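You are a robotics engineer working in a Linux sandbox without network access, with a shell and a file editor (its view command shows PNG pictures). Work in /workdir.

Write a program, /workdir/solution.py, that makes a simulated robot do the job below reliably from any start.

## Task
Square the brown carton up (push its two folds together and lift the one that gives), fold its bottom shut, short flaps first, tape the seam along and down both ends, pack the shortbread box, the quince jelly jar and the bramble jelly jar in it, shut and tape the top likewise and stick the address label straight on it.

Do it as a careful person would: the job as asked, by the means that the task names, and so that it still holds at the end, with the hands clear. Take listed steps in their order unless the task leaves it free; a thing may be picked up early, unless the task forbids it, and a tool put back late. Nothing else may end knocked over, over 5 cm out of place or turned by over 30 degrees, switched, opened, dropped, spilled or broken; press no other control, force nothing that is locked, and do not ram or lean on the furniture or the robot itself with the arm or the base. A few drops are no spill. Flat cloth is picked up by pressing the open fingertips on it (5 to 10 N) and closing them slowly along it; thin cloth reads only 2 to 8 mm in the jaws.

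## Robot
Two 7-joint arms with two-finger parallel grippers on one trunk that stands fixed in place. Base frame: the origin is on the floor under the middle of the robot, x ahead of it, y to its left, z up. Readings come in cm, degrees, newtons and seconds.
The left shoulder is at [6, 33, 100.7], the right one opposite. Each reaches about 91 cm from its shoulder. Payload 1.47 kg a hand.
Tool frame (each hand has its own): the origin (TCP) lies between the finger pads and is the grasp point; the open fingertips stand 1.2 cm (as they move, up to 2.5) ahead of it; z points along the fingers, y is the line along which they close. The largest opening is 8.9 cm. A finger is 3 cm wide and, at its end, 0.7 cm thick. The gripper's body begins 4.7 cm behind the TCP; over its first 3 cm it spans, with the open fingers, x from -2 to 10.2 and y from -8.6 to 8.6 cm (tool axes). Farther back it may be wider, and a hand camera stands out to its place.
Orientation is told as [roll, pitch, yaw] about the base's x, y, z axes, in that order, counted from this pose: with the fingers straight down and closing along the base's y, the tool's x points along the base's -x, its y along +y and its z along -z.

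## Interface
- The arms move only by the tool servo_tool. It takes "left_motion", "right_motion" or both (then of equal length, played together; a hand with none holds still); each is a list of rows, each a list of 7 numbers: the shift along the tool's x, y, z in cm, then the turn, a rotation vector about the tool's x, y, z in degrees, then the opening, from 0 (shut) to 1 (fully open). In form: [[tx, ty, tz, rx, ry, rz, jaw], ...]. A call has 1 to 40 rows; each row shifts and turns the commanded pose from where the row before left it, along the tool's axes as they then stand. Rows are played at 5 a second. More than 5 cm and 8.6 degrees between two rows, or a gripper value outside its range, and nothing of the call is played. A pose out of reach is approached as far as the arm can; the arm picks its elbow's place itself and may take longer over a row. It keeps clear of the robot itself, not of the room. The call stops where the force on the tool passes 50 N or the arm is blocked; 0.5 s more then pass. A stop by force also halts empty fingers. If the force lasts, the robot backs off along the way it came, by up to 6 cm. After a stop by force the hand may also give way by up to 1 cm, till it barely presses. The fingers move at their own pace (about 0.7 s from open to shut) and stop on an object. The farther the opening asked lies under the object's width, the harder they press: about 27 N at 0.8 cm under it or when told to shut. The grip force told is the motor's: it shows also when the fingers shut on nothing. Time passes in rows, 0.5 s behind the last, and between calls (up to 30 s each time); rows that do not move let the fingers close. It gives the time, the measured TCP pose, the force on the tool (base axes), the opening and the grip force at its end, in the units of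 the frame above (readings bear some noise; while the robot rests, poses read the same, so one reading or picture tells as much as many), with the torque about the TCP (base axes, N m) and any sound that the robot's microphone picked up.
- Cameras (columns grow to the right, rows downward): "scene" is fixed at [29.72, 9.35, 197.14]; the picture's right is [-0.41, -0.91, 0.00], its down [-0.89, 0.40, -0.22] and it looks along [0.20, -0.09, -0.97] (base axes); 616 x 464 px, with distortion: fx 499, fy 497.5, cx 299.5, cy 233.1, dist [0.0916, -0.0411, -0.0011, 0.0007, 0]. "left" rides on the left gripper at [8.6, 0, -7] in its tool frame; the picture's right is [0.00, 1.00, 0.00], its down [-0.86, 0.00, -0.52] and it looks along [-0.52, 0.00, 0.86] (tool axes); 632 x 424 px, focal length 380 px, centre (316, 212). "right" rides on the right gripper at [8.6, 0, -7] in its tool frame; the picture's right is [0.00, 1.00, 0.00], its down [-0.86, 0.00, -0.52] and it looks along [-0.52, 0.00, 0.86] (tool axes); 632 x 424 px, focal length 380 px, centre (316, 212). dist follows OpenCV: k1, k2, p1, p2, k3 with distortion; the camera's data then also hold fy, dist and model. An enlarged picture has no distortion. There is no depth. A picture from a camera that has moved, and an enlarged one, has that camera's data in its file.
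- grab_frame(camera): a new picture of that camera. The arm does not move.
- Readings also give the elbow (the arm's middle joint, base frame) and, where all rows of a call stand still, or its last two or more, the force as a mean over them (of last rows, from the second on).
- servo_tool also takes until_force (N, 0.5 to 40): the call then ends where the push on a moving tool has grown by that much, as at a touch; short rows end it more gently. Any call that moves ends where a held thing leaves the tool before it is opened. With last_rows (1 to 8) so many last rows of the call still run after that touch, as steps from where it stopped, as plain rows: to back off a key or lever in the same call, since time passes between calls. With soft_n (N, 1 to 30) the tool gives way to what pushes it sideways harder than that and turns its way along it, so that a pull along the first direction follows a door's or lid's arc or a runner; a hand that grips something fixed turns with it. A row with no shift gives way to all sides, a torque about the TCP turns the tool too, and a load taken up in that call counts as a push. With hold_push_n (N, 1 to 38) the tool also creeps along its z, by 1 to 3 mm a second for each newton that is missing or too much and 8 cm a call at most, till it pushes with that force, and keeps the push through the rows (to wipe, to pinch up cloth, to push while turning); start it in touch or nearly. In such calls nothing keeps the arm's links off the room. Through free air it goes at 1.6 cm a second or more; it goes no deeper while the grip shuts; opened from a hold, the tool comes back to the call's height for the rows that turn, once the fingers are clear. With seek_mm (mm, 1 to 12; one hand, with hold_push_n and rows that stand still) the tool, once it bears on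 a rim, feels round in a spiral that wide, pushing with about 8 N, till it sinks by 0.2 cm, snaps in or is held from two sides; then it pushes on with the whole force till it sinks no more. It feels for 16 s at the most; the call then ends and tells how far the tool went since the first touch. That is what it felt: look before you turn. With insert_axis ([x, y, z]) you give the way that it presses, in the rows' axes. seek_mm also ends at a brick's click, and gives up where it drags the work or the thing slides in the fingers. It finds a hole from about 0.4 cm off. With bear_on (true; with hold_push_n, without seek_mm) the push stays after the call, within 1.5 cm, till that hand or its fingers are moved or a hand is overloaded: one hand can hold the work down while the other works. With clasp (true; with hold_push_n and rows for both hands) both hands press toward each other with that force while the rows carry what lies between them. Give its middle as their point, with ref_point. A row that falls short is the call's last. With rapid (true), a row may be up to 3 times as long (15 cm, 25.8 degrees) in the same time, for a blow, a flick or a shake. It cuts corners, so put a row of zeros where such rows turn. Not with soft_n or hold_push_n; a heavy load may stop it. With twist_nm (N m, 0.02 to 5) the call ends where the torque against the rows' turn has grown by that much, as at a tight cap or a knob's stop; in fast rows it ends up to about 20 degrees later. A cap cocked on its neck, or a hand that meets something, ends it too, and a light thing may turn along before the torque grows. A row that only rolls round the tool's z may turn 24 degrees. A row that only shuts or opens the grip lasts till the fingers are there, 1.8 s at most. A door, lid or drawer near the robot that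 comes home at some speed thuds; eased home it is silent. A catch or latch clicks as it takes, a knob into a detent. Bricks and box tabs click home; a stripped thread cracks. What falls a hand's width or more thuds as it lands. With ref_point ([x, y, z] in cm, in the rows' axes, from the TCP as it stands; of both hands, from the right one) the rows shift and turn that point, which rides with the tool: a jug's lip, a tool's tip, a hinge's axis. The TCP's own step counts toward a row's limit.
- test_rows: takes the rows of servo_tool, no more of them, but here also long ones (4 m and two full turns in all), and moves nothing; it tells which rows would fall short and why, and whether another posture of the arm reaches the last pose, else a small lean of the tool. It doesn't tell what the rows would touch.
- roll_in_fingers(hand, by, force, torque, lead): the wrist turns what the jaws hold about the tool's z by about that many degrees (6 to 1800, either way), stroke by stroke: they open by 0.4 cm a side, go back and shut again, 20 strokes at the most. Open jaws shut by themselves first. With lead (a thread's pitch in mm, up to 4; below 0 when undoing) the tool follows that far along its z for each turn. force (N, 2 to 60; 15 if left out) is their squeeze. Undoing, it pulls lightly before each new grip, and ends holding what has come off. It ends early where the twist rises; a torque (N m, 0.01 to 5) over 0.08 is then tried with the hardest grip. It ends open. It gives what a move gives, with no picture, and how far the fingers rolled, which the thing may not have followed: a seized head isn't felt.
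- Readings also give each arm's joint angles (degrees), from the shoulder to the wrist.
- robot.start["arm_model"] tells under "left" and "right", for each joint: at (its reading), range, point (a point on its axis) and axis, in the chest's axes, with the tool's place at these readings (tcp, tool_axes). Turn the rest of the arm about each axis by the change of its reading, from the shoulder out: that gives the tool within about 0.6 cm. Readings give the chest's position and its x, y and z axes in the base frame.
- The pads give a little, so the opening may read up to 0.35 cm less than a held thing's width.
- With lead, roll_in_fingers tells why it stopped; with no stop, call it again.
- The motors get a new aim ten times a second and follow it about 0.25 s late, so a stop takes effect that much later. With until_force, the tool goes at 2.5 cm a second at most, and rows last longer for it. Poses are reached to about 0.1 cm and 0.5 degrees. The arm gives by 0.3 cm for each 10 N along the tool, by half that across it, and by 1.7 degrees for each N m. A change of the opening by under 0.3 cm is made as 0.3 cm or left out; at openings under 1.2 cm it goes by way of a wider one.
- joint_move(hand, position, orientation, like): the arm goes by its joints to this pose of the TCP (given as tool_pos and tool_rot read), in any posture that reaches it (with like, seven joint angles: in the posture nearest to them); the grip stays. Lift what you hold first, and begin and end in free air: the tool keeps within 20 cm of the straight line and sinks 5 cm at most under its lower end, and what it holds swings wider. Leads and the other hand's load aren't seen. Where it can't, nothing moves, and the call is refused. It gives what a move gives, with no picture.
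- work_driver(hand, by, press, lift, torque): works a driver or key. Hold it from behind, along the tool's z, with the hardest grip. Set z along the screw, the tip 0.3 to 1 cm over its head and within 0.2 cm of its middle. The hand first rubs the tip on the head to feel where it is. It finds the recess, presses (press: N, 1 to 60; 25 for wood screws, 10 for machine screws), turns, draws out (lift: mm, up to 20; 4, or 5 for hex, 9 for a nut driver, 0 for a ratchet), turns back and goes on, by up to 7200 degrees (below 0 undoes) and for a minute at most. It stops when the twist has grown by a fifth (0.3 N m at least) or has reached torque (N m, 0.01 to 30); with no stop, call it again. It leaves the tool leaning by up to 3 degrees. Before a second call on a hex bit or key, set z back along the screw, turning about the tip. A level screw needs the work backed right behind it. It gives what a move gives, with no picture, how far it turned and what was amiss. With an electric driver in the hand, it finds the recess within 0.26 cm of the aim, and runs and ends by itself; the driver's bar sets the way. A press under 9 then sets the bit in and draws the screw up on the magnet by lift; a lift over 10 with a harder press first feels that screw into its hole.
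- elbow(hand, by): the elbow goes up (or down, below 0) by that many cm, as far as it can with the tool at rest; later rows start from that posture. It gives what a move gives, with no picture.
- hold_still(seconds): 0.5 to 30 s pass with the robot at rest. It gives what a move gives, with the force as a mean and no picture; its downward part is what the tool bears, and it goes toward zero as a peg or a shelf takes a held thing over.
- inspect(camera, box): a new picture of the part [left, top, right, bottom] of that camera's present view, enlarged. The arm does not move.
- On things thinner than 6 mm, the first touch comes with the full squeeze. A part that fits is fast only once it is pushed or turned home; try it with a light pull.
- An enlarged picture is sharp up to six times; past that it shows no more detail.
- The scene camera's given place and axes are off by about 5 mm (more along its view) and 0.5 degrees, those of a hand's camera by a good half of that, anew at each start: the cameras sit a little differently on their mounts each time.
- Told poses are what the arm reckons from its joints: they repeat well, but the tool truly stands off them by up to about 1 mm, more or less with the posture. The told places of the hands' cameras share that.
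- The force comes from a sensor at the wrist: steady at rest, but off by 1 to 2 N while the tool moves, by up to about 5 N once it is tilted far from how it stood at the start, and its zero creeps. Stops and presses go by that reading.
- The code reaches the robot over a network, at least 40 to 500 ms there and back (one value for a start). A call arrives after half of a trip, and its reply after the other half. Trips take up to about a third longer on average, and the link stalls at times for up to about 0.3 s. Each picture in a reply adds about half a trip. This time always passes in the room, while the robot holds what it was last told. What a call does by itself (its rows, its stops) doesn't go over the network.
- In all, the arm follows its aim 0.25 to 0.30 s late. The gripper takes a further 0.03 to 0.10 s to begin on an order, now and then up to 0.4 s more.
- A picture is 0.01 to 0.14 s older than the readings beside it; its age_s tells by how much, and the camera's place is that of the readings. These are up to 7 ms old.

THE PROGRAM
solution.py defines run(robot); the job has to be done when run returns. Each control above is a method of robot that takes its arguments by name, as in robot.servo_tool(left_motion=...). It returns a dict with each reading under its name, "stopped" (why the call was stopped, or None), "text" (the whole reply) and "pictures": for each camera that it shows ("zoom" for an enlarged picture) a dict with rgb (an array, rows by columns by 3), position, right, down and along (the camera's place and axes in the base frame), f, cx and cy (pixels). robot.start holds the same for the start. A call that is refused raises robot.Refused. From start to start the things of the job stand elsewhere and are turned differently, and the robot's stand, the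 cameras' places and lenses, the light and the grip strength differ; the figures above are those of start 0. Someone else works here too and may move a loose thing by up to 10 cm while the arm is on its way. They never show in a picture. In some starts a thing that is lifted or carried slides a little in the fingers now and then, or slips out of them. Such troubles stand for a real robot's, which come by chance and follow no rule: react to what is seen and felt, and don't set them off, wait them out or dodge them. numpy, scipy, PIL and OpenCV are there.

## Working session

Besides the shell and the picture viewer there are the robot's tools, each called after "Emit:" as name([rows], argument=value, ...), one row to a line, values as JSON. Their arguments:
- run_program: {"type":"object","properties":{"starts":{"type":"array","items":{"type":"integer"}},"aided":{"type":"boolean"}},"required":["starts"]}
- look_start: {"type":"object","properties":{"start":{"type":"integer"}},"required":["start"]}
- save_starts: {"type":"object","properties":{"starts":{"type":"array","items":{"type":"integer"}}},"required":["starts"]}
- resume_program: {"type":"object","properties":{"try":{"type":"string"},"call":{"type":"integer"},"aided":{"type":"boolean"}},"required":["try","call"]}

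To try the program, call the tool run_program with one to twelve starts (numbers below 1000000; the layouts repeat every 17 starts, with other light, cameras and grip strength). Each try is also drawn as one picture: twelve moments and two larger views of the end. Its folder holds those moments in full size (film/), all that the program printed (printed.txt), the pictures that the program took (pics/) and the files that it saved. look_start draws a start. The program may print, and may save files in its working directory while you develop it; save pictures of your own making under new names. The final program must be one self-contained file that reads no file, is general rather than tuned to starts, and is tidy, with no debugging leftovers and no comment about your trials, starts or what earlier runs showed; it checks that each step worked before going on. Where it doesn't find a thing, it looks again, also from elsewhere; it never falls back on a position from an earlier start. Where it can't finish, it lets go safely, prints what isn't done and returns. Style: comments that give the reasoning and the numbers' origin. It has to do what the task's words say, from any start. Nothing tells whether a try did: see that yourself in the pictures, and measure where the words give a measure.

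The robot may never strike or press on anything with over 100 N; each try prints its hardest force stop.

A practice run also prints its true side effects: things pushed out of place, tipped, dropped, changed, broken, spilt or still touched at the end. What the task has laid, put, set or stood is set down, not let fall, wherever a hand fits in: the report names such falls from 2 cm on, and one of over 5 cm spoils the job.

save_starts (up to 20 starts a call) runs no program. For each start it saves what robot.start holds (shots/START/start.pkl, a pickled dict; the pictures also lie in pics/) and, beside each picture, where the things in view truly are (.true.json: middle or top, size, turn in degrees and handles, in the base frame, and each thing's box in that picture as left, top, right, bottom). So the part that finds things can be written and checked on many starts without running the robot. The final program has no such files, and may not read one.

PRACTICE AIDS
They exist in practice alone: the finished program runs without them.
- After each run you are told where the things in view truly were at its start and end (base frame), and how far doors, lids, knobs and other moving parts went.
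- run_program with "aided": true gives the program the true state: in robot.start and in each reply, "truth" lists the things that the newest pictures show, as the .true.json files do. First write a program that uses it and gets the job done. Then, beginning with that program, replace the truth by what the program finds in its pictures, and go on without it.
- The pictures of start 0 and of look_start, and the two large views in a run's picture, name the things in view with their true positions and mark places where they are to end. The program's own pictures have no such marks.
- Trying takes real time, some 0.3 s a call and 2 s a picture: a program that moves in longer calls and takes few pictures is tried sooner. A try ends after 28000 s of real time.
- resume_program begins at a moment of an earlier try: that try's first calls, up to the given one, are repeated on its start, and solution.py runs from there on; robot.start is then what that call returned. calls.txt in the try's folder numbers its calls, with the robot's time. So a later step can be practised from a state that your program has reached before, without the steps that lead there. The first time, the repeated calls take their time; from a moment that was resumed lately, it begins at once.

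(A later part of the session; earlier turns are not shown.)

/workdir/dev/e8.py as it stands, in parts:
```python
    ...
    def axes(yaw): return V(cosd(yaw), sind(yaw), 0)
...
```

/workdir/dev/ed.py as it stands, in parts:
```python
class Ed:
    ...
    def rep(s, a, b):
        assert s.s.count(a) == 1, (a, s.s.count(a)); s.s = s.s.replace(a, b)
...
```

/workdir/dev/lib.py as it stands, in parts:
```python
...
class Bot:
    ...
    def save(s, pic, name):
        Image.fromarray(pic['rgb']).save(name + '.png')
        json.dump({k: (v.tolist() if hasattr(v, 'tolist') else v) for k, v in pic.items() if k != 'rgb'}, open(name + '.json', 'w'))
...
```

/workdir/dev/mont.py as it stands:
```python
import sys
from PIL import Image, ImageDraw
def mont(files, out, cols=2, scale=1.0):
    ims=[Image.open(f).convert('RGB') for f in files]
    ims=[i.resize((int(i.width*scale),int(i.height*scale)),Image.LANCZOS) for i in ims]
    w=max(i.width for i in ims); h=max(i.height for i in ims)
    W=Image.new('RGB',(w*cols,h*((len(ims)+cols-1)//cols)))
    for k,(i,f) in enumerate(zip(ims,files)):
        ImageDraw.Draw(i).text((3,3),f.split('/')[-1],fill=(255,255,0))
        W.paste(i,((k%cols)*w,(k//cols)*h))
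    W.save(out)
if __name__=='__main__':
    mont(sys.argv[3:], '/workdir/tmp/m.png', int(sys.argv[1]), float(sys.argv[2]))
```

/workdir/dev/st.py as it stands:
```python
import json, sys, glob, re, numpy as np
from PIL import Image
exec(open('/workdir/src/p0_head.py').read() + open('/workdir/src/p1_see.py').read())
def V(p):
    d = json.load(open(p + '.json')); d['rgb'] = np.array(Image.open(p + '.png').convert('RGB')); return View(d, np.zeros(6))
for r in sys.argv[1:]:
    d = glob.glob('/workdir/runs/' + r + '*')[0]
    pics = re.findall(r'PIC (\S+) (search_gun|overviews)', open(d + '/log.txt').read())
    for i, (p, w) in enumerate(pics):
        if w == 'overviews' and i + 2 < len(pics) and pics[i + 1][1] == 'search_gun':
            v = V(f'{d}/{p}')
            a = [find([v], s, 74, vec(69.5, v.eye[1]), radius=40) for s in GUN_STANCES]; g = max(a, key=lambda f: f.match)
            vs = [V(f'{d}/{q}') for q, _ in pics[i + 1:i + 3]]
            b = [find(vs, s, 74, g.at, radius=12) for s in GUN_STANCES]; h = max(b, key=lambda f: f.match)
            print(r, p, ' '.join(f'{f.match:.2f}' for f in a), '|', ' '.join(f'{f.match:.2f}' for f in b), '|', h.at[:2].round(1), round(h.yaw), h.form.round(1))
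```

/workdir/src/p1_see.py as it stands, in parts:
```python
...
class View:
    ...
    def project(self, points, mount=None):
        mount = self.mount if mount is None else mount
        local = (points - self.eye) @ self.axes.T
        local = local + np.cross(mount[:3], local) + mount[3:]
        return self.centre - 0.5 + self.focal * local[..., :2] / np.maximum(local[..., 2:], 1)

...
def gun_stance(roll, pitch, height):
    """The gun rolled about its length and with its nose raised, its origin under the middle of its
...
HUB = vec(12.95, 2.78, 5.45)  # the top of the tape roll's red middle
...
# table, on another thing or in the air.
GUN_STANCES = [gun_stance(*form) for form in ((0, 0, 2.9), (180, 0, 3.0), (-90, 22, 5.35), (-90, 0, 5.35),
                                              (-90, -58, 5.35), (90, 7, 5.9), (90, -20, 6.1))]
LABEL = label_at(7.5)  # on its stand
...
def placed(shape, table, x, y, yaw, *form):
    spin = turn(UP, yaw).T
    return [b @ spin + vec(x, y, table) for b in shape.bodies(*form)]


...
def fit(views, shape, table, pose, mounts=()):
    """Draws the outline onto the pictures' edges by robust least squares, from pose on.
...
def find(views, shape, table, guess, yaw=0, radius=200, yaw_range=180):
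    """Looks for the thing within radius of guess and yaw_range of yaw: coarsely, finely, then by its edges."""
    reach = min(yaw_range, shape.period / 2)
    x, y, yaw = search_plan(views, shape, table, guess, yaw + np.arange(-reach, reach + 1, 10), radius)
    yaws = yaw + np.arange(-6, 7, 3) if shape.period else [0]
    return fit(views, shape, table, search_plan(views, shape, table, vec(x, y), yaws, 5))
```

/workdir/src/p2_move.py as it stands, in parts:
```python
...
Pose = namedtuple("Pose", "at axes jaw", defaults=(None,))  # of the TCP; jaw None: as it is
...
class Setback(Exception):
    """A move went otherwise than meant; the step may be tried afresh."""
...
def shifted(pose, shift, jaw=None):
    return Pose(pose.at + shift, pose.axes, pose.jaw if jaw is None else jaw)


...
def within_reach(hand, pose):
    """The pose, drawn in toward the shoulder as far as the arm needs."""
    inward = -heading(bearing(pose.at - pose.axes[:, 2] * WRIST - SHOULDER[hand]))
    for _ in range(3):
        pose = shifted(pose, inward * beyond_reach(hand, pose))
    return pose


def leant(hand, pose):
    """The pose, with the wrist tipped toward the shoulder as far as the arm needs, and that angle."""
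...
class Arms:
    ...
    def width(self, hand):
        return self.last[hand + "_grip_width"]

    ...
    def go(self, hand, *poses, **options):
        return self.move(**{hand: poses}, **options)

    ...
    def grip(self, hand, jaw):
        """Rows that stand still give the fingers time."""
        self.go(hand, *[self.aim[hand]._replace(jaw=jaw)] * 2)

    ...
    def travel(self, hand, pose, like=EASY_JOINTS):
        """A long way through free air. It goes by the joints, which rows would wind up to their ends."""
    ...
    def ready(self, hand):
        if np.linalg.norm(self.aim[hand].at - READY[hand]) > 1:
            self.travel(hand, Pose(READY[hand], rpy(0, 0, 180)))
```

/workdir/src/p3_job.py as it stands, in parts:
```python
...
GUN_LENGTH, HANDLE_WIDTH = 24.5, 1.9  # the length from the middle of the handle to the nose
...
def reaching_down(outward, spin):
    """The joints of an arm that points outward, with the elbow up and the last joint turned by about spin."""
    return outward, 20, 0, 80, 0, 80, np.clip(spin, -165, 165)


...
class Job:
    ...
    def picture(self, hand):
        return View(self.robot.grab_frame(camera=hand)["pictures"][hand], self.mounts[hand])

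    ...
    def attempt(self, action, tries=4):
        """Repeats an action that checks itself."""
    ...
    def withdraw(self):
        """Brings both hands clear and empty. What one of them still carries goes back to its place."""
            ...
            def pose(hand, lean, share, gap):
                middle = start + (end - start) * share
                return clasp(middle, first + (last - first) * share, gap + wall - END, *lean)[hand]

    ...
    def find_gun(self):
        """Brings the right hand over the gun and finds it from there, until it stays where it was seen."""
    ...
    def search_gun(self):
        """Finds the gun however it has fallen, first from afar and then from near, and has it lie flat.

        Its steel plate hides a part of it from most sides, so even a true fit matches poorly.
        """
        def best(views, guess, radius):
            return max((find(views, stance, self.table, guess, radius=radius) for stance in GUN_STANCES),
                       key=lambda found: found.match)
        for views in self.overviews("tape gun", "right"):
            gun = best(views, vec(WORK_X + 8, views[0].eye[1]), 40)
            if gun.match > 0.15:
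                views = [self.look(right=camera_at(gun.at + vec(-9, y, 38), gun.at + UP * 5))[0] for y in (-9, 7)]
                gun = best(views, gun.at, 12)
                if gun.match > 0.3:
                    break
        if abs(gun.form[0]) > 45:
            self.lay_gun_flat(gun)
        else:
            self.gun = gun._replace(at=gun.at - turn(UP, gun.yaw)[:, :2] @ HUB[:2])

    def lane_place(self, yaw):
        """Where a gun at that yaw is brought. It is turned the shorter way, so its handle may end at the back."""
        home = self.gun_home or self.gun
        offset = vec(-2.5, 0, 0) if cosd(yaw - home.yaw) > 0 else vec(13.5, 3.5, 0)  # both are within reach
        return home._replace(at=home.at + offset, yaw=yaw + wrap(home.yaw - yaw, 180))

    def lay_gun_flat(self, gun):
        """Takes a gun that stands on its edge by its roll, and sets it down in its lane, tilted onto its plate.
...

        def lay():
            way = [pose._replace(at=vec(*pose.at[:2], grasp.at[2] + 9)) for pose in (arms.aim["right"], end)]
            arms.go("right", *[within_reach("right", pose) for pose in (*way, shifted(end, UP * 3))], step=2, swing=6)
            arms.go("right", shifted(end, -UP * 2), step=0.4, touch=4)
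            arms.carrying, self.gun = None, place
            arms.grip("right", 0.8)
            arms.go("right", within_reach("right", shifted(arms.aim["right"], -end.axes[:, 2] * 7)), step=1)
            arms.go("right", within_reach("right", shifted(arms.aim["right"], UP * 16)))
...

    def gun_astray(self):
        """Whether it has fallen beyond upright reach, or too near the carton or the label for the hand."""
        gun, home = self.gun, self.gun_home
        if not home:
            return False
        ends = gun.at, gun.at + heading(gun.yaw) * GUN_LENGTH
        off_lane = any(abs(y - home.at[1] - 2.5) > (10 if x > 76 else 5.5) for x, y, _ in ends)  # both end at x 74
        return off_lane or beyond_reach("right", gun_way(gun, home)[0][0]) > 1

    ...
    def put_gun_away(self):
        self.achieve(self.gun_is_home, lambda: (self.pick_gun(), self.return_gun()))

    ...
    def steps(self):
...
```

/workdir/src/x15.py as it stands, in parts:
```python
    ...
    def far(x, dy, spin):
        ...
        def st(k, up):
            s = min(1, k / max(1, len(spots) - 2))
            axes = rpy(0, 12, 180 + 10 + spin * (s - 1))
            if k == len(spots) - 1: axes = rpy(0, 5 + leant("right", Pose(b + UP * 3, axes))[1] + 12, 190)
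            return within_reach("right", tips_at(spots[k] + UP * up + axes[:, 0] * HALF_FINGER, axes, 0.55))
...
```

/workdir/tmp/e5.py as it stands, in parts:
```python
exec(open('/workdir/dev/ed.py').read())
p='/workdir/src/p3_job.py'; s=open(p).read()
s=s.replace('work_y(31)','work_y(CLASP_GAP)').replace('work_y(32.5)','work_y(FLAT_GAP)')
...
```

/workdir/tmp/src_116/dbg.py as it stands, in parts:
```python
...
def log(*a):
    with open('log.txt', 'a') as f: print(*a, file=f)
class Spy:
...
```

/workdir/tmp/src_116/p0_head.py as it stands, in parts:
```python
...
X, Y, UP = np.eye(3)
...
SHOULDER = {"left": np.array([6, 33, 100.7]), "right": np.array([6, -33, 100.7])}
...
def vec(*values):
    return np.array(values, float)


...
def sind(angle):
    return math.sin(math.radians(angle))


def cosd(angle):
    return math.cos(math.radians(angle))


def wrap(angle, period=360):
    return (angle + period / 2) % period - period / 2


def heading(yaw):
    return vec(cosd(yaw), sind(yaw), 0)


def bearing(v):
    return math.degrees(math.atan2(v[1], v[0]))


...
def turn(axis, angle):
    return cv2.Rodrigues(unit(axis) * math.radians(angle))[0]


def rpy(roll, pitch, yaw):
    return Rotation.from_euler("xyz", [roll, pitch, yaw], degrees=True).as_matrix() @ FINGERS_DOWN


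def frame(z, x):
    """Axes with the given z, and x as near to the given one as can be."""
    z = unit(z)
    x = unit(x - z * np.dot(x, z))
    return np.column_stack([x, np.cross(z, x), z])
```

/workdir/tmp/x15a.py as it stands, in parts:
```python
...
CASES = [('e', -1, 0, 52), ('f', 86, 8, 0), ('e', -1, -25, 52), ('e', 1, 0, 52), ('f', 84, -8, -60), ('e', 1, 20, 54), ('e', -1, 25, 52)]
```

```bash
cd /workdir; cat > dev/st2.py <<'EOF'
import sys; a = sys.argv[1:]; sys.argv = sys.argv[:1]
exec(open('/workdir/dev/st.py').read())
d = '/workdir/runs/118_start215/'
names = ['v175_right', 'v178_right', 'v181_right']
vs = [V(d + n) for n in names]
for p in (-40, -50, -58, -66, -75):
    s = gun_stance(-90, p, 5.35)
    f = find(vs[1:], s, 74, vec(63, -22), radius=12); print(p, f)
    f = fit(vs[1:], s, 74, vec(63, -22, 4)); print('   ', f)
    if p == int(a[0]): best = s, f
s, f = best
ims = []
for n, v in zip(names, vs):
    im = np.array(Image.open(d + n + '.png').convert('RGB'))
    im[v.masks['gun']] = im[v.masks['gun']] // 2 + np.array([0, 0, 120], np.uint8)
    for b in placed(s, 74, *f.at[:2], f.yaw, *f.form):
        cv2.polylines(im, [cv2.convexHull(v.project(b).astype(np.int32))], True, (255, 255, 0))
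    ims.append(im[:, 100:530])
Image.fromarray(np.hstack(ims)).save('/workdir/tmp/m.png')
EOF
python dev/st2.py -58
```

```text
-40 Found(at=array([ 62.65617651, -22.28330073,  74.        ]), yaw=np.float64(-0.11256283804359568), form=array([-93.05130073, -48.68664901,   5.88603448]), match=np.float64(0.6267060566737532))
    Found(at=array([ 62.65648292, -22.28472948,  74.        ]), yaw=np.float64(-0.10800769353199478), form=array([-93.10072048, -48.68666087,   5.88511658]), match=np.float64(0.62635462089014))
-50 Found(at=array([ 62.65538418, -22.28498029,  74.        ]), yaw=np.float64(-0.1082663667203707), form=array([-93.1032373 , -48.69092859,   5.88530924]), match=np.float64(0.6261680523876094))
    Found(at=array([ 62.65559526, -22.28513833,  74.        ]), yaw=np.float64(-0.10851124398294533), form=array([-93.10320128, -48.69064119,   5.88543515]), match=np.float64(0.6261886806334725))
-58 Found(at=array([ 63.03214629, -22.40948482,  74.        ]), yaw=np.float64(1.9823281913241235), form=array([-91.1981267 , -50.12104432,   5.83883603]), match=np.float64(0.45298879428211786))
    Found(at=array([ 63.04065192, -22.4125356 ,  74.        ]), yaw=np.float64(2.0133070349314557), form=array([-91.17556769, -50.16425432,   5.82802912]), match=np.float64(0.4486162600224157))
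-66 Found(at=array([ 60.8522368 , -22.32283976,  74.        ]), yaw=np.float64(-95.16244806196491), form=array([-95.82404657, -64.90107079,   5.56992122]), match=np.float64(0.14152100454716116))
    Found(at=array([ 63.06272953, -22.38133105,  74.        ]), yaw=np.float64(1.3118784858502113), form=array([-92.04843654, -50.00642299,   5.7184277 ]), match=np.float64(0.4738663322201907))
-75 Found(at=array([ 67.30876937, -22.25785374,  74.        ]), yaw=np.float64(-3.5325541800127094), form=array([-92.74810092, -69.47258952,   5.48789698]), match=np.float64(0.12602786783176245))
    Found(at=array([ 63.05380205, -22.73904357,  74.        ]), yaw=np.float64(-0.3043738095616678), form=array([-89.02442778, -72.37599642,   5.05978846]), match=np.float64(0.14719308418111854))
```

View /workdir/tmp/m.png

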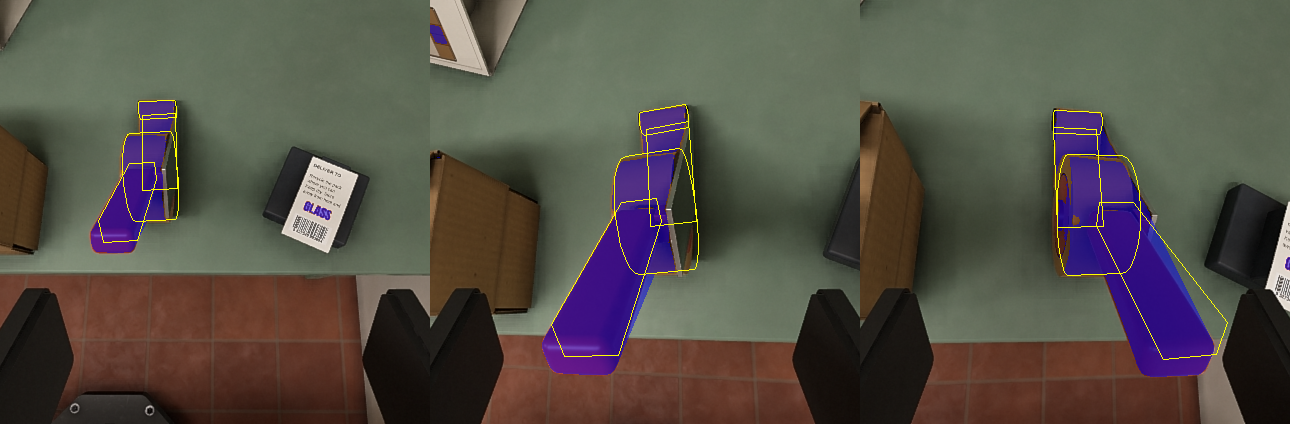

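```bash
cd /workdir; python - <<'EOF'
exec(open('/workdir/dev/ed.py').read())
with Ed('p1_see.py') as rep:
    rep('(-90, -58, 5.35)', '(-90, -48, 5.6)')
    rep('(180, 0, 3.0)', '(180, 4, 3.2)')
s = open('/workdir/src/p3_job.py').read()
a = s.index('        def lay():\n            way = [pose._replace'); b = s.index('    def gun_astray')
s = s[:a] + '''        def lower():
            way = [pose._replace(at=vec(*pose.at[:2], grasp.at[2] + 9)) for pose in (arms.aim["right"], end)]
            arms.go("right", *[within_reach("right", pose) for pose in (*way, shifted(end, UP * 3))], step=2, swing=6)
            arms.go("right", shifted(end, -UP * 2), step=0.4, touch=4)
        # The last joint begins on the side of its range where it has to end; the tilt turns it by half as much.
        gain = side * tilt / 2
        spin = wrap(bearing(gun.at - SHOULDER["right"]) - yaw - 180 + gain) - gain + yaw - gun.yaw
        self.move_fallen_gun(grasp, spin, 5.7, lower, place)  # the roll with the plate behind it

    def hang_gun(self, gun):
        """Takes a gun that lies on its face, or has its handle in the air, by the tail, and lays it in its lane.

        It swivels in the jaws: under its weight until it hangs, and on its nose as the tail is lowered.
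        """
        arms, (roll, pitch, height) = self.arms, gun.form
        place = self.lane_place((self.gun_home or self.gun).yaw)
        along, side, _ = (turn(UP, gun.yaw) @ turn(Y, -pitch) @ turn(X, roll)).T
        down = side * side[2] - UP  # as upright as the handle's faces let the hand be
        tail = gun.at + UP * height - along * 16 - side * HUB[1]
        grasp, _ = leant("right", Pose(tail, frame(down, np.cross(down, side)), 0.8))
        length = GUN_LENGTH + 16 - HUB[0]
        nose = place.at + heading(place.yaw) * GUN_LENGTH

        def lower():
            here, spin = arms.aim["right"], arms.last["right_joint angles"][-1]
            yaw = wrap(bearing(here.axes[:, 0]) + spin) - spin  # counted so that the turn unwinds the last joint
            start, end = (vec(*at[:2], self.table + length + 3) for at in (here.at, place.at + X * 6))
            # Friction in the jaws holds it up to 35 degrees off the plumb line, so the hand leans back that far.
            way = [Pose(start, rpy(0, -35 * (roll > 135), 180 + yaw))]
            way += [Pose(start + (end - start) * s, rpy(0, 0, 180 + yaw + (place.yaw - yaw) * s)) for s in (0, 0.5, 1)]
            way += [Pose(nose - heading(place.yaw) * length * cosd(slope) + UP * (3 + length * sind(slope)),
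                         rpy(0, 45, 180 + place.yaw)) for slope in (68, 52, 36, 20, 10, 3)]
            arms.go("right", *[within_reach("right", pose) for pose in way], step=1.5, swing=5)
        spin = wrap(bearing(tail - SHOULDER["right"]) - bearing(grasp.axes[:, 0]))
        self.move_fallen_gun(grasp, spin, HANDLE_WIDTH, lower, place)

    def move_fallen_gun(self, grasp, spin, width, lower, place):
        """Grips it at grasp, with the last joint turned by about spin, lowers it to that place and lets go."""
        arms = self.arms

        def put_back():
            lower()
            arms.carrying, self.gun = None, place
            arms.grip("right", 0.8)
            back = shifted(arms.aim["right"], -arms.aim["right"].axes[:, 2] * 7)
            arms.go("right", within_reach("right", back), step=1)
            arms.go("right", within_reach("right", shifted(back, UP * 16)))
        arms.travel("right", shifted(grasp, UP * 22), reaching_down(bearing(grasp.at - SHOULDER["right"]), spin))
        arms.go("right", within_reach("right", shifted(grasp, -grasp.axes[:, 2] * 10)))
        arms.go("right", grasp, step=0.7, touch=4)  # as deep as the plate lets the fingers go
        arms.grip("right", 0)
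        if abs(arms.width("right") - width) > 0.9:
            arms.grip("right", 1)
            raise Setback("the fingers missed the fallen tape gun")
        arms.carrying, self.put_back = "right", put_back
        put_back()

''' + s[b:]
open('/workdir/src/p3_job.py', 'w').write(s)
with Ed('p3_job.py') as rep:
    rep('''        if abs(gun.form[0]) > 45:
            self.lay_gun_flat(gun)
        else:
            self.gun = gun._replace(at=gun.at - turn(UP, gun.yaw)[:, :2] @ HUB[:2])
''', '''        roll, pitch, _ = gun.form
        if abs(roll) < 45:
            self.gun = gun._replace(at=gun.at - turn(UP, gun.yaw)[:, :2] @ HUB[:2])
        elif roll > 135 or (roll < 0 and pitch < -35):
            self.hang_gun(gun)
        else:
            self.lay_gun_flat(gun)
''')
EOF
awk 'length>120' src/p*.py; python dev/st.py 118 116_start215 097_start33 095_start30
cat > src/x16.py <<'EOF'
def run(robot):
    global SPY
    SPY = Spy(robot); job = Job(SPY); job.steps(); arms = job.arms
    job.gun_home = job.gun
    job.withdraw()
    try: job.put_gun_away(); log('==== ok', np.round(job.gun.at - job.gun_home.at, 1), round(job.gun.yaw - job.gun_home.yaw))
    except Failed as e: print('FAILED', e); log('==== FAILED', e)
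    job.withdraw()
EOF
src/mk from=116:215:3 x16.py; sed -n 168,173p runs/118_start215/calls.txt | cut -c1-100; head -3 runs/118_start215/calls.txt | cut -c1-100
```

```text
118 v175_right 0.20 0.20 0.37 0.29 0.76 0.31 0.39 | 0.18 0.15 0.28 0.15 0.63 0.20 0.20 | [ 62.7 -22.3] 0 [-93.1 -48.7   5.9]
118 v196_right 0.08 0.79 0.11 0.11 0.09 0.13 0.17 | 0.07 0.66 0.09 0.12 0.06 0.14 0.14 | [ 65.  -29.3] 4 [181.7   5.1   3.3]
118 v205_right 0.08 0.85 0.09 0.15 0.10 0.09 0.16 | 0.07 0.63 0.11 0.13 0.07 0.13 0.13 | [ 65.  -29.3] 4 [181.9   5.    3.3]
116_start215 v525_right 0.16 0.19 0.33 0.42 0.62 0.30 0.45 | 0.13 0.35 0.44 0.25 0.24 0.32 0.27 | [ 61.9 -28. ] 0 [-92.5  33.9   5.5]
097_start33 v110_right 0.30 0.20 0.40 0.56 0.34 0.42 0.42 | 0.21 0.26 0.32 0.55 0.38 0.41 0.41 | [ 66.  -49.7] 93 [-95.6  -2.8   5.4]
097_start33 v129_right 0.17 0.33 0.40 0.56 0.35 0.42 0.44 | 0.20 0.26 0.37 0.55 0.35 0.40 0.42 | [ 66.2 -49.5] 91 [-95.3  -2.8   5.3]
095_start30 v113_right 0.25 0.18 0.66 0.66 0.45 0.30 0.45 | 0.28 0.23 0.60 0.60 0.26 0.40 0.40 | [ 70.  -25.8] 88 [-93.8  14.7   5.4]
116_start215 call 155
168 379.1 s servo_tool
169 381.9 s servo_tool
170 386.9 s joint_move
171 391.4 s joint_move
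172 391.6 s grab_frame
173 396.8 s joint_move
1 3.7 s joint_move
2 7.6 s joint_move
3 9.5 s joint_move
```

Emit:
resume_program(try="118_start215", call=170)

```text
start 215: the program ran to its end; ended at 423 s after 15 calls; force stops 0; side effects: parcel gun on the floor; picture: runs/119_start215/film.png
truly, at the start (base frame, cm): brown carton middle [63.3, 10.5, 74.2], turned -78.0 degrees; shortbread box middle [75.7, 28.1, 76.2], turned -73.0 degrees; brown carton inside top [59.4, 9.7, 80.3], turned -78.0 degrees; quince jelly jar middle [62.1, 31.0, 77.0], turned -106.0 degrees; bramble jelly jar middle [61.1, 40.5, 77.0], turned 42.0 degrees; address label middle [59.4, -41.9, 81.5], turned -114.0 degrees; brown carton left bottom flap middle [55.3, 13.4, 74.8], turned to 0.0 degrees (shut 90.0, open 0.0); brown carton left wall middle [62.4, 14.9, 74.8], turned to 2.0 degrees (shut 90.0, open 0.0); brown carton front bottom flap middle [55.8, 8.9, 74.2], turned to 0.0 degrees (shut 90.0, open 0.0); brown carton left top flap middle [69.5, 16.4, 74.8], turned to 0.0 degrees (shut 90.0, open 0.0); brown carton front top flap middle [70.8, 12.0, 74.2], turned to 0.0 degrees (shut 90.0, open 0.0); brown carton back bottom flap middle [58.3, -2.8, 75.0], turned to 0.0 degrees (shut 90.0, open 0.0); brown carton back wall middle [65.7, -1.3, 75.0], turned to 178.0 degrees (shut 90.0, open 0.0); brown carton back top flap middle [73.2, 0.3, 75.0], turned to 0.0 degrees (shut 90.0, open 0.0)
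truly, at the end (base frame, cm): brown carton middle [54.3, 4.2, 84.6], turned -90.0 degrees; shortbread box middle [75.7, 28.1, 76.2], turned -73.0 degrees; brown carton inside top [60.5, 4.2, 88.6], turned -90.0 degrees; quince jelly jar middle [69.1, 37.9, 77.0], turned -106.0 degrees; bramble jelly jar middle [61.1, 40.5, 77.0], turned 42.0 degrees; address label middle [59.4, -41.9, 81.5], turned -114.0 degrees; brown carton left bottom flap middle [60.5, 11.7, 89.0], turned to 86.6 degrees (shut 90.0, open 0.0); brown carton left wall middle [60.5, 14.8, 84.6], turned to 89.0 degrees (shut 90.0, open 0.0); brown carton front bottom flap middle [56.6, 4.2, 91.3], turned to 47.3 degrees (shut 90.0, open 0.0); brown carton back bottom flap middle [64.3, 4.0, 91.1], turned to 51.9 degrees (shut 90.0, open 0.0); label stand middle [61.9, -43.0, 77.7], turned -114.0 degrees; brown carton right bottom flap middle [60.6, -3.5, 89.0], turned to 87.0 degrees (shut 90.0, open 0.0); brown carton right wall middle [60.6, -6.6, 84.6], turned to 89.0 degrees (shut 90.0, open 0.0); brown carton left top flap middle [60.5, 14.8, 77.4], turned to 0.0 degrees (shut 90.0, open 0.0); brown carton right top flap middle [60.5, -6.6, 77.4], turned to -0.0 degrees (shut 90.0, open 0.0); brown carton front top flap middle [54.4, 4.2, 77.0], turned to 1.3 degrees (shut 90.0, open 0.0)
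truly, parts that move: brown carton left bottom flap turns from 90 (shut) to 0 (open) degrees: 0 at the start, 0 to 86.6 on the way, 86.6 at the end; brown carton left wall turns from 90 (shut) to 0 (open) degrees: 2 at the start, 2 to 89 on the way, 89 at the end; brown carton front bottom flap turns from 90 (shut) to 0 (open) degrees: 0 at the start, 0 to 47.3 on the way, 47.3 at the end; brown carton left top flap turns from 90 (shut) to 0 (open) degrees: 0 at the start, 0 to 0 on the way, 0 at the end; brown carton front top flap turns from 90 (shut) to 0 (open) degrees: 0 at the start, 0 to 1.3 on the way, 1.3 at the end; brown carton back bottom flap turns from 90 (shut) to 0 (open) degrees: 0 at the start, 0 to 51.9 on the way, 51.9 at the end; brown carton back wall turns from 90 (shut) to 0 (open) degrees: 178 at the start, 91 to 178 on the way, 91 at the end; brown carton back top flap turns from 90 (shut) to 0 (open) degrees: 0 at the start, 0 to 0 on the way, 0 at the end
FAILED the tape gun is not to be seen
```

Emit:
resume_program(try="118_start215", call=196)

```text
start 215: the program ran to its end; ended at 486 s after 14 calls; force stops 0; side effects: parcel gun on the floor; picture: runs/120_start215/film.png
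truly, at the start (base frame, cm): brown carton middle [63.3, 10.5, 74.2], turned -78.0 degrees; shortbread box middle [75.7, 28.1, 76.2], turned -73.0 degrees; brown carton inside top [59.4, 9.7, 80.3], turned -78.0 degrees; quince jelly jar middle [62.1, 31.0, 77.0], turned -106.0 degrees; bramble jelly jar middle [61.1, 40.5, 77.0], turned 42.0 degrees; address label middle [59.4, -41.9, 81.5], turned -114.0 degrees; brown carton left bottom flap middle [55.3, 13.4, 74.8], turned to 0.0 degrees (shut 90.0, open 0.0); brown carton left wall middle [62.4, 14.9, 74.8], turned to 2.0 degrees (shut 90.0, open 0.0); brown carton front bottom flap middle [55.8, 8.9, 74.2], turned to 0.0 degrees (shut 90.0, open 0.0); brown carton left top flap middle [69.5, 16.4, 74.8], turned to 0.0 degrees (shut 90.0, open 0.0); brown carton front top flap middle [70.8, 12.0, 74.2], turned to 0.0 degrees (shut 90.0, open 0.0); brown carton back bottom flap middle [58.3, -2.8, 75.0], turned to 0.0 degrees (shut 90.0, open 0.0); brown carton back wall middle [65.7, -1.3, 75.0], turned to 178.0 degrees (shut 90.0, open 0.0); brown carton back top flap middle [73.2, 0.3, 75.0], turned to 0.0 degrees (shut 90.0, open 0.0)
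truly, at the end (base frame, cm): brown carton middle [54.3, 4.2, 84.6], turned -90.0 degrees; shortbread box middle [75.7, 28.1, 76.2], turned -73.0 degrees; brown carton inside top [60.5, 4.2, 88.6], turned -90.0 degrees; quince jelly jar middle [69.1, 37.9, 77.0], turned -106.0 degrees; bramble jelly jar middle [61.1, 40.5, 77.0], turned 42.0 degrees; address label middle [59.4, -41.9, 81.5], turned -114.0 degrees; brown carton left bottom flap middle [60.5, 11.7, 89.0], turned to 86.6 degrees (shut 90.0, open 0.0); brown carton left wall middle [60.5, 14.8, 84.6], turned to 89.0 degrees (shut 90.0, open 0.0); brown carton front bottom flap middle [56.6, 4.2, 91.3], turned to 47.3 degrees (shut 90.0, open 0.0); brown carton back bottom flap middle [64.3, 4.0, 91.1], turned to 51.9 degrees (shut 90.0, open 0.0); label stand middle [61.9, -43.0, 77.7], turned -114.0 degrees; brown carton right bottom flap middle [60.6, -3.5, 89.0], turned to 87.0 degrees (shut 90.0, open 0.0); brown carton right wall middle [60.6, -6.6, 84.6], turned to 89.0 degrees (shut 90.0, open 0.0); brown carton left top flap middle [60.5, 14.8, 77.4], turned to 0.0 degrees (shut 90.0, open 0.0); brown carton right top flap middle [60.5, -6.6, 77.4], turned to -0.0 degrees (shut 90.0, open 0.0); brown carton front top flap middle [54.4, 4.2, 77.0], turned to 1.3 degrees (shut 90.0, open 0.0)
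truly, parts that move: brown carton left bottom flap turns from 90 (shut) to 0 (open) degrees: 0 at the start, 0 to 86.6 on the way, 86.6 at the end; brown carton left wall turns from 90 (shut) to 0 (open) degrees: 2 at the start, 2 to 89 on the way, 89 at the end; brown carton front bottom flap turns from 90 (shut) to 0 (open) degrees: 0 at the start, 0 to 47.3 on the way, 47.3 at the end; brown carton left top flap turns from 90 (shut) to 0 (open) degrees: 0 at the start, 0 to 0 on the way, 0 at the end; brown carton front top flap turns from 90 (shut) to 0 (open) degrees: 0 at the start, 0 to 1.3 on the way, 1.3 at the end; brown carton back bottom flap turns from 90 (shut) to 0 (open) degrees: 0 at the start, 0 to 51.9 on the way, 51.9 at the end; brown carton back wall turns from 90 (shut) to 0 (open) degrees: 178 at the start, 91 to 178 on the way, 91 at the end; brown carton back top flap turns from 90 (shut) to 0 (open) degrees: 0 at the start, 0 to 0 on the way, 0 at the end
FAILED the tape gun is not to be seen
```

```bash
cd /workdir; for r in 119 120; do src/lg $r 150 300 j | grep -vE "FIT (card|gun)|PIC|search_gun|overviews" | cut -c1-170 | head -34; done
```

```text
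156 [391] find_gun:1514 R 61.6,-26.4,97.0 F 0,-0,0 w8.8 j -4,18,13,94,-4,69,-175
157 [392] find_gun:1514 R 61.6,-26.4,97.0 F 0,-0,0 w8.8 j -4,18,13,94,-4,69,-175
   FIT red lv5.0 [] -> [70.5, -17.0] 30.5 [] m0.00
==== FAILED the tape gun is not to be seen
156 [455] find_gun:1514 R 61.5,-26.3,97.0 F 0,0,-0 w8.9 j -4,18,12,95,-4,68,-175
   FIT red lv5.0 [] -> [73.0, -17.0] 38.5 [] m0.00
==== FAILED the tape gun is not to be seen
```

```bash
cd /workdir; cat > src/x17.py <<'EOF'
def run(robot):
    global SPY
    SPY = Spy(robot); job = Job(SPY); job.steps(); arms = job.arms
    job.withdraw()
    L = 27.55
    def W(*poses, **kw): arms.go("right", *[within_reach("right", p) for p in poses], **kw)
    def hang(hub, yaw_x):
        """tail grip, hang; at the end tool x (= -face) points along yaw_x"""
        g = job.gun; al = heading(g.yaw)
        p = Pose(g.at - al * 3.05 + UP * 3.1, frame(-UP, -al), 0.6)
        W(shifted(p, UP * 7)); W(p, step=1); arms.grip("right", 0)
        j7 = arms.last["right_joint angles"][-1]; y0 = wrap(g.yaw + 180 + j7) - j7
        a, b = vec(p.at[0] + 3, p.at[1], job.table + L + 3), vec(min(hub[0], 66), hub[1], job.table + L + 3)
        W(Pose(a, rpy(0, -35, 180 + y0)), *[Pose(a + (b - a) * s, rpy(0, 0, 180 + y0 + (yaw_x - y0) * s)) for s in (0, .5, 1)], step=1.5, swing=5)
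    def release():
        arms.grip("right", 0.7); W(shifted(arms.aim["right"], -arms.aim["right"].axes[:, 2] * 7), step=1); W(shifted(arms.aim["right"], UP * 14)); arms.ready("right")
    def face_down(x, dy, yaw):
        hub = vec(x, job.gun_home.at[1] + dy, job.table); hang(hub, yaw); nose = hub + heading(yaw) * 11.5
        W(*[Pose(nose - heading(yaw) * L * cosd(s) + UP * (3 + L * sind(s)), rpy(0, 45, 180 + yaw)) for s in (68, 52, 36, 20, 10, 3)], step=1.5, swing=5); release()
    def handle_up(x, dy, yaw):
        hub = vec(x, job.gun_home.at[1] + dy, job.table); hang(hub, wrap(yaw - 90 - 10) + 10)
        ax = np.cross(UP, heading(yaw)); R = arms.aim["right"].axes
        t = hub - heading(yaw) * 8.6 + UP * 19.3
        W(Pose(t + UP * 8 + heading(yaw) * 4, turn(ax, -20) @ R), Pose(t + UP * 2, turn(ax, -42) @ R), step=1.5, swing=5)
        W(Pose(t - UP, turn(ax, -42) @ R), step=0.4, touch=3); release()
    for kind, *case in CASES:
        try:
            job.attempt(job.find_gun); job.gun_home = job.gun_home or job.gun
            log('==== make', kind, case)
            (face_down if kind == 'u' else handle_up)(*case)
        except Setback as e:
            log('==== emulation trouble', e); print('emulation trouble', case); break
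        log('==== case', kind, case)
        try: job.put_gun_away(); log('==== ok', np.round(job.gun.at - job.gun_home.at, 1), round(job.gun.yaw - job.gun_home.yaw))
        except Failed as e: print('FAILED', case, e); log('==== FAILED', e); break
        job.withdraw()
EOF
cp src/x17.py tmp/x17a.py; echo "CASES = [('u', 70, 0, 5), ('h', 66, 3, 0), ('u', 68, 3, -40), ('h', 66, 3, 170), ('h', 68, 3, 60)]" >> tmp/x17a.py; src/mk from=116:213:3 ../tmp/x17a.py; src/sm 116 | cut -c1-150 | head -40
```

```text
116_start213 call 156
212 (L8) 665 calls {'park': 4, 'place_flat': 1} | s3@197 the tape gun sits askew in the fingers [held_gun:1624]; s3@253 out of reach; s3 snap; s6@529 
213 (L9) 634 calls {'park': 2, 'place_flat': 1} | s3@218 out of reach; s3 snap; s6@495 out of reach; s6 snap
214 (L10) 647 calls {'park': 2, 'place_flat': 1} | s3@217 out of reach; s3 snap; s6@500 out of reach; s6 snap
215 (L11) 708 calls {'park': 2, 'place_flat': 1} | s3@218 out of reach; s3 snap; s6@495 out of reach; s6 snap; s6@517 thud; s6@517 the right hand lost
216 (L12) 645 calls {'park': 4, 'place_flat': 1} | s3@234 out of reach; s3 snap; s6@510 out of reach; s6 snap
217 (L13) 663 calls {'park': 4, 'place_flat': 1} | s3@237 out of reach; s3 snap; s6@522 out of reach; s6 snap
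218 (L14) 676 calls {'park': 4, 'place_flat': 1} | s0@26 the fingers missed the quince jelly jar [take:1106]; s3@254 out of reach; s3 snap; s6@536 out
219 (L15) 660 calls {'park': 2, 'place_flat': 1} | s0@26 the fingers missed the quince jelly jar [take:1106]; s3@233 out of reach; s3 snap; s6@516 out
220 (L16) 659 calls {'park': 4, 'place_flat': 1} | s3@235 out of reach; s3 snap; s6@515 out of reach; s6 snap; s7@581 REFUSED
221 (L0) 656 calls {'park': 2, 'place_flat': 1} | s3@215 out of reach; s3 snap; s4@343 the fingers missed the quince jelly jar [take:1106]; s6@515 out
222 (L1) 621 calls {'park': 2, 'place_flat': 1} | s3@219 out of reach; s3 snap; s6@495 out of reach; s6 snap; s6@518 thud; s6@518 the right hand lost 
223 (L2) 676 calls {'park': 4, 'place_flat': 1} | s3@240 out of reach; s3 snap; s4@367 the left hand lost what it held [note:519]; s6@539 out of reach
```

Emit:
resume_program(try="116_start213", call=156)

```text
start 213: the program ran to its end; ended at 353 s after 10 calls; force stops 1, the hardest at 62 N; side effects: parcel gun was pushed out of place; parcel gun is still touched; picture: runs/121_start213/film.png
truly, at the start (base frame, cm): brown carton middle [63.1, 8.6, 74.2], turned -84.0 degrees; shortbread box middle [75.5, 30.1, 76.2], turned -141.0 degrees; brown carton inside top [59.2, 8.2, 80.3], turned -84.0 degrees; quince jelly jar middle [63.8, 24.5, 77.0], turned -90.0 degrees; bramble jelly jar middle [60.6, 37.9, 77.0], turned -154.0 degrees; address label middle [65.4, -40.3, 81.5], turned -126.0 degrees; brown carton back bottom flap middle [56.8, -4.1, 75.0], turned to 0.0 degrees (shut 90.0, open 0.0); brown carton back wall middle [64.4, -3.3, 75.0], turned to 178.0 degrees (shut 90.0, open 0.0); brown carton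 left bottom flap middle [55.5, 12.4, 74.8], turned to 0.0 degrees (shut 90.0, open 0.0); brown carton front bottom flap middle [55.5, 7.8, 74.2], turned to 0.0 degrees (shut 90.0, open 0.0); brown carton left wall middle [62.7, 13.1, 74.8], turned to 2.0 degrees (shut 90.0, open 0.0); brown carton back top flap middle [72.0, -2.5, 75.0], turned to 0.0 degrees (shut 90.0, open 0.0); red tape gun middle [71.9, -23.8, 76.9], turned 5.0 degrees; brown carton left top flap middle [69.9, 13.8, 74.8], turned to 0.0 degrees (shut 90.0, open 0.0)
truly, at the end (base frame, cm): brown carton middle [54.7, 4.0, 84.6], turned -89.0 degrees; shortbread box middle [75.5, 30.1, 76.2], turned -141.0 degrees; brown carton inside top [60.9, 4.0, 88.6], turned -89.0 degrees; quince jelly jar middle [69.0, 39.9, 77.0], turned -90.0 degrees; bramble jelly jar middle [60.6, 37.9, 77.0], turned -154.0 degrees; address label middle [65.4, -40.3, 81.5], turned -126.0 degrees; red tape gun middle [60.4, -29.1, 77.9], turned -22.0 degrees; label stand middle [67.6, -41.9, 77.7], turned -126.0 degrees; brown carton right bottom flap middle [61.0, -3.8, 89.0], turned to 87.6 degrees (shut 90.0, open 0.0); brown carton left bottom flap middle [60.7, 11.5, 89.0], turned to 87.3 degrees (shut 90.0, open 0.0); brown carton left wall middle [60.8, 14.5, 84.6], turned to 88.3 degrees (shut 90.0, open 0.0); brown carton front bottom flap middle [56.9, 4.0, 91.3], turned to 47.5 degrees (shut 90.0, open 0.0); brown carton front top flap middle [54.7, 4.0, 77.0], turned to 1.4 degrees (shut 90.0, open 0.0); brown carton back bottom flap middle [64.6, 3.7, 91.1], turned to 52.1 degrees (shut 90.0, open 0.0); brown carton left top flap middle [60.7, 14.5, 77.4], turned to 0.0 degrees (shut 90.0, open 0.0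); brown carton back wall middle [67.0, 3.8, 84.6], turned to 91.7 degrees (shut 90.0, open 0.0)
truly, parts that move: brown carton back bottom flap turns from 90 (shut) to 0 (open) degrees: 0 at the start, 0 to 91.6 on the way, 52.1 at the end; brown carton back wall turns from 90 (shut) to 0 (open) degrees: 178 at the start, 45 to 178 on the way, 91.7 at the end; brown carton left bottom flap turns from 90 (shut) to 0 (open) degrees: 0 at the start, 0 to 114.2 on the way, 87.3 at the end; brown carton front bottom flap turns from 90 (shut) to 0 (open) degrees: 0 at the start, 0 to 90.5 on the way, 47.5 at the end; brown carton left wall turns from 90 (shut) to 0 (open) degrees: 2 at the start, 2 to 135 on the way, 88.3 at the end; brown carton back top flap turns from 90 (shut) to 0 (open) degrees: 0 at the start, -2.6 to 1.6 on the way, -0.1 at the end; brown carton left top flap turns from 90 (shut) to 0 (open) degrees: 0 at the start, 0 to 0 on the way, 0 at the end; brown carton front top flap turns from 90 (shut) to 0 (open) degrees: 0 at the start, -0.8 to 6 on the way, 1.4 at the end
emulation trouble [70, 0, 5]
```

```bash
cd /workdir; src/lg 121 150 500 j | grep -E "====|!!|lower|put_back|move_fallen|reach|thud|REFUSED|FIT red" | cut -c1-170 | head -70
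```

```text
   FIT red lv5.0 [] -> [62.69, -26.4] 4.7 [] m1.00
==== make u [70, 0, 5]
==== emulation trouble the arm was stopped: stopped in row 34 (right hand): the force on the tool passed its limit at 62 N (the readings are from after the stop); the com
```

```bash
cd /workdir; src/lg 121 150 500 j | cut -c1-330 | head -20; ls runs/121_start213/film; python dev/mont.py 2 1.0 $(ls runs/121_start213/film/* | tail -2)
```

```text
157 [323] find_gun:1514 R 61.6,-26.7,97.1 F -0,-0,0 w8.9 j -10,18,19,94,-6,69,-174
158 [324] find_gun:1514 R 61.6,-26.7,97.1 F -0,-0,0 w8.9 j -10,18,19,94,-6,69,-174
159 PIC v159_right find_gun:1515
   FIT red lv5.0 [] -> [62.69, -26.4] 4.7 [] m1.00
==== make u [70, 0, 5]
160 [327] W:2168 R 59.7,-26.7,84.1 F 0,-0,0 w5.3 j -8,23,16,110,-8,48,-173
161 [329] W:2168 R 59.7,-26.6,77.1 F -0,-0,0 w5.3 j -7,30,14,112,-11,39,-171
162 [330] hang:2173 R 59.7,-26.6,77.1 F 1,-0,0 w2.2 j -7,30,14,112,-11,39,-171
163 [334] W:2168 R 62.1,-26.6,99.9 F 0,-0,-0 w0.0 j -88,6,96,124,-14,29,-168 stopped in row 16 (right hand): the held thing left the tool
164 [343] W:2168 L 55.0,31.0,106.0 F -1,-1,0 w8.9 j 5,2,-2,99,0,79,2 R 65.2,-26.4,104.6 F -0,0,0 w0.0 j -18,29,36,70,-16,86,-30
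165 [345] W:2168 L 55.0,31.0,106.0 F -1,-1,0 w8.9 j 5,2,-2,99,0,79,2 R 66.0,-26.4,104.6 F -0,-0,0 w0.0 j -12,29,28,68,-13,86,8
166 [353] W:2168 R 54.2,-27.7,81.1 F -3,-0,5 w0.0 j -47,17,49,138,-157,17,145 stopped in row 34 (right hand): the force on the tool passed its limit at 62 N (the readings are from after the stop); the commanded pose is now the m
==== emulation trouble the arm was stopped: stopped in row 34 (right hand): the force on the tool passed its limit at 62 N (the readings are from after the stop); the commanded pose is now the measured one
00_0s.png
01_20s.png
02_46s.png
03_69s.png
04_89s.png
05_115s.png
06_139s.png
07_174s.png
08_207s.png
09_244s.png
10_305s.png
11_353s.png
```

View /workdir/runs/121_start213/film.png

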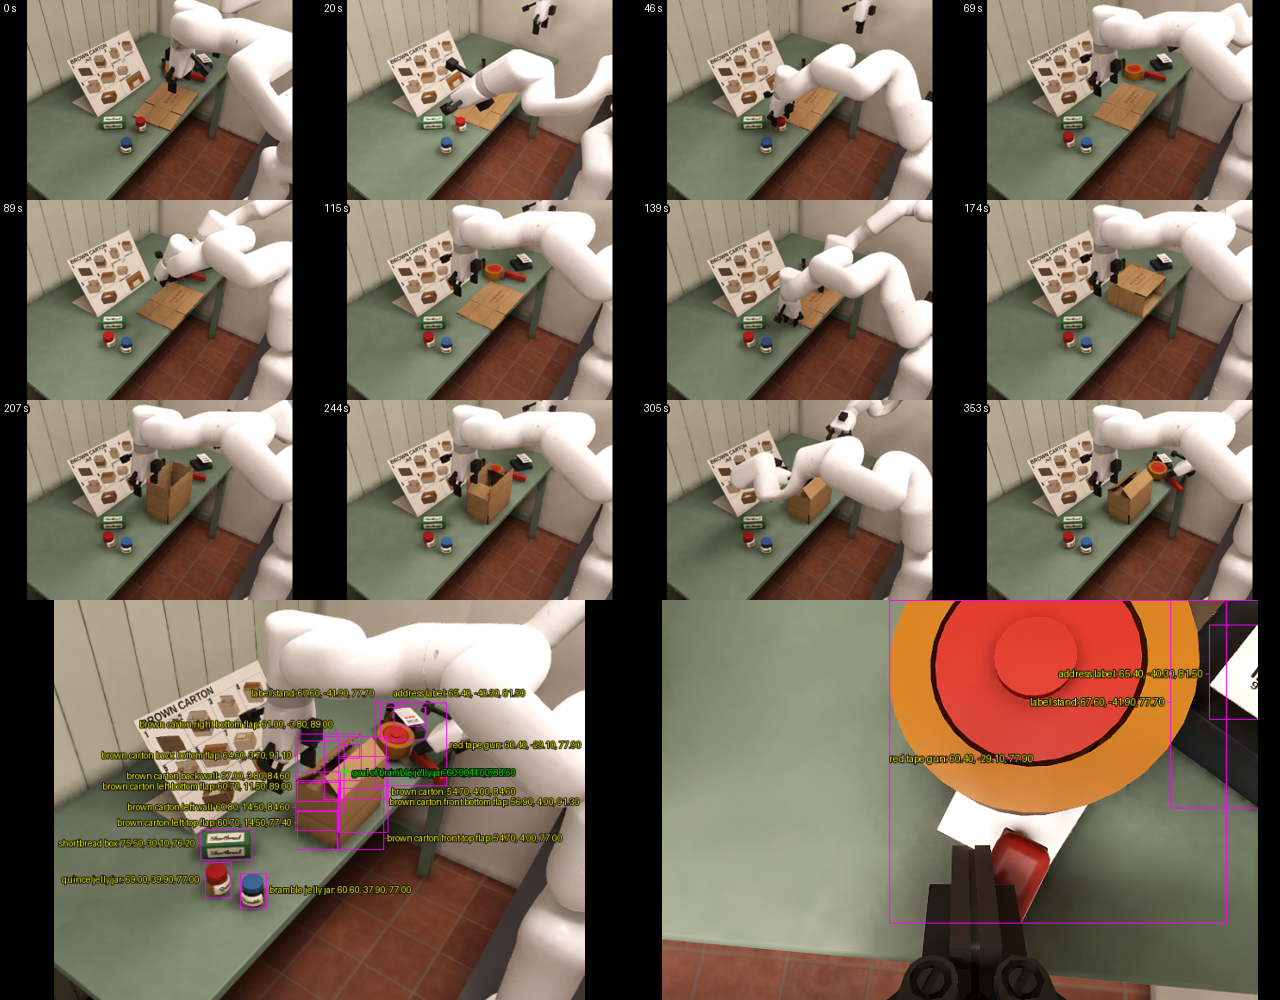

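```bash
cd /workdir; cat > src/x18.py <<'EOF'
def run(robot):
    global SPY
    SPY = Spy(robot); job = Job(SPY); job.steps(); arms = job.arms
    L = 27.55
    def W(*poses, **kw): arms.go("right", *[within_reach("right", p) for p in poses], **kw)
    job.find_gun(); g = job.gun; al = heading(g.yaw)
    p = Pose(g.at - al * 3.05 + UP * 2.8, frame(-UP, -al), 0.6)
    W(shifted(p, UP * 7)); W(p, step=1); arms.grip("right", 0); arms.carrying = "right"
    job.picture("right")
    try:
        for s, lean in ((15, 0), (30, 0), (45, 0), (60, 0), (70, 10), (75, 20), (80, 30)):
            W(Pose(p.at + UP * L * sind(s) + al * L * (1 - cosd(s)) * 0.4, rpy(0, -lean, g.yaw)), step=1, swing=4); job.picture("right")
    except Setback as e: log('!!', e)
    job.picture("right")
EOF
src/mk from=116:213:3 x18.py
```

```text
116_start213 call 156
```

Emit:
resume_program(try="116_start213", call=156)

```text
start 213: the program ran to its end; ended at 340 s after 17 calls; force stops 0; side effects: parcel gun was pushed out of place; picture: runs/122_start213/film.png
truly, at the start (base frame, cm): brown carton middle [63.1, 8.6, 74.2], turned -84.0 degrees; shortbread box middle [75.5, 30.1, 76.2], turned -141.0 degrees; brown carton inside top [59.2, 8.2, 80.3], turned -84.0 degrees; quince jelly jar middle [63.8, 24.5, 77.0], turned -90.0 degrees; bramble jelly jar middle [60.6, 37.9, 77.0], turned -154.0 degrees; address label middle [65.4, -40.3, 81.5], turned -126.0 degrees; brown carton back bottom flap middle [56.8, -4.1, 75.0], turned to 0.0 degrees (shut 90.0, open 0.0); brown carton back wall middle [64.4, -3.3, 75.0], turned to 178.0 degrees (shut 90.0, open 0.0); brown carton left bottom flap middle [55.5, 12.4, 74.8], turned to 0.0 degrees (shut 90.0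, open 0.0); brown carton front bottom flap middle [55.5, 7.8, 74.2], turned to 0.0 degrees (shut 90.0, open 0.0); brown carton left wall middle [62.7, 13.1, 74.8], turned to 2.0 degrees (shut 90.0, open 0.0); brown carton back top flap middle [72.0, -2.5, 75.0], turned to 0.0 degrees (shut 90.0, open 0.0); red tape gun middle [71.9, -23.8, 76.9], turned 5.0 degrees; brown carton left top flap middle [69.9, 13.8, 74.8], turned to 0.0 degrees (shut 90.0, open 0.0)
truly, at the end (base frame, cm): brown carton middle [54.6, 5.4, 84.6], turned -91.0 degrees; shortbread box middle [75.5, 30.1, 76.2], turned -141.0 degrees; quince jelly jar middle [69.0, 39.9, 77.0], turned -90.0 degrees; bramble jelly jar middle [60.6, 37.9, 77.0], turned -154.0 degrees; address label middle [65.4, -40.3, 81.5], turned -126.0 degrees; brown carton left bottom flap middle [60.9, 12.8, 89.0], turned to 87.3 degrees (shut 90.0, open 0.0); brown carton left wall middle [61.0, 15.8, 84.6], turned to 88.3 degrees (shut 90.0, open 0.0); brown carton right bottom flap middle [60.7, -2.5, 89.0], turned to 87.6 degrees (shut 90.0, open 0.0); brown carton right wall middle [60.6, -5.5, 84.6], turned to 88.3 degrees (shut 90.0, open 0.0); red tape gun middle [72.6, -13.8, 77.2], turned -18.0 degrees; brown carton front bottom flap middle [56.9, 5.4, 91.3], turned to 47.4 degrees (shut 90.0, open 0.0); label stand middle [67.6, -41.9, 77.7], turned -126.0 degrees; brown carton back bottom flap middle [64.5, 4.9, 91.1], turned to 52.0 degrees (shut 90.0, open 0.0); brown carton left top flap middle [61.0, 15.8, 77.4], turned to 0.0 degrees (shut 90.0, open 0.0); brown carton right top flap middle [60.5, -5.5, 77.4], turned to 1.2 degrees (shut 90.0, open 0.0); brown carton back wall middle [67.0, 4.9,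 84.6], turned to 91.7 degrees (shut 90.0, open 0.0)
truly, parts that move: brown carton back bottom flap turns from 90 (shut) to 0 (open) degrees: 0 at the start, 0 to 52.1 on the way, 52 at the end; brown carton back wall turns from 90 (shut) to 0 (open) degrees: 178 at the start, 91.7 to 178 on the way, 91.7 at the end; brown carton left bottom flap turns from 90 (shut) to 0 (open) degrees: 0 at the start, 0 to 87.3 on the way, 87.3 at the end; brown carton front bottom flap turns from 90 (shut) to 0 (open) degrees: 0 at the start, 0 to 47.5 on the way, 47.4 at the end; brown carton left wall turns from 90 (shut) to 0 (open) degrees: 2 at the start, 2 to 88.3 on the way, 88.3 at the end; brown carton back top flap turns from 90 (shut) to 0 (open) degrees: 0 at the start, -0.1 to 0 on the way, -0.1 at the end; brown carton left top flap turns from 90 (shut) to 0 (open) degrees: 0 at the start, 0 to 0 on the way, 0 at the end; brown carton right bottom flap turns from 90 (shut) to 0 (open) degrees: 87.6 at the start, 87.6 to 87.6 on the way, 87.6 at the end
```

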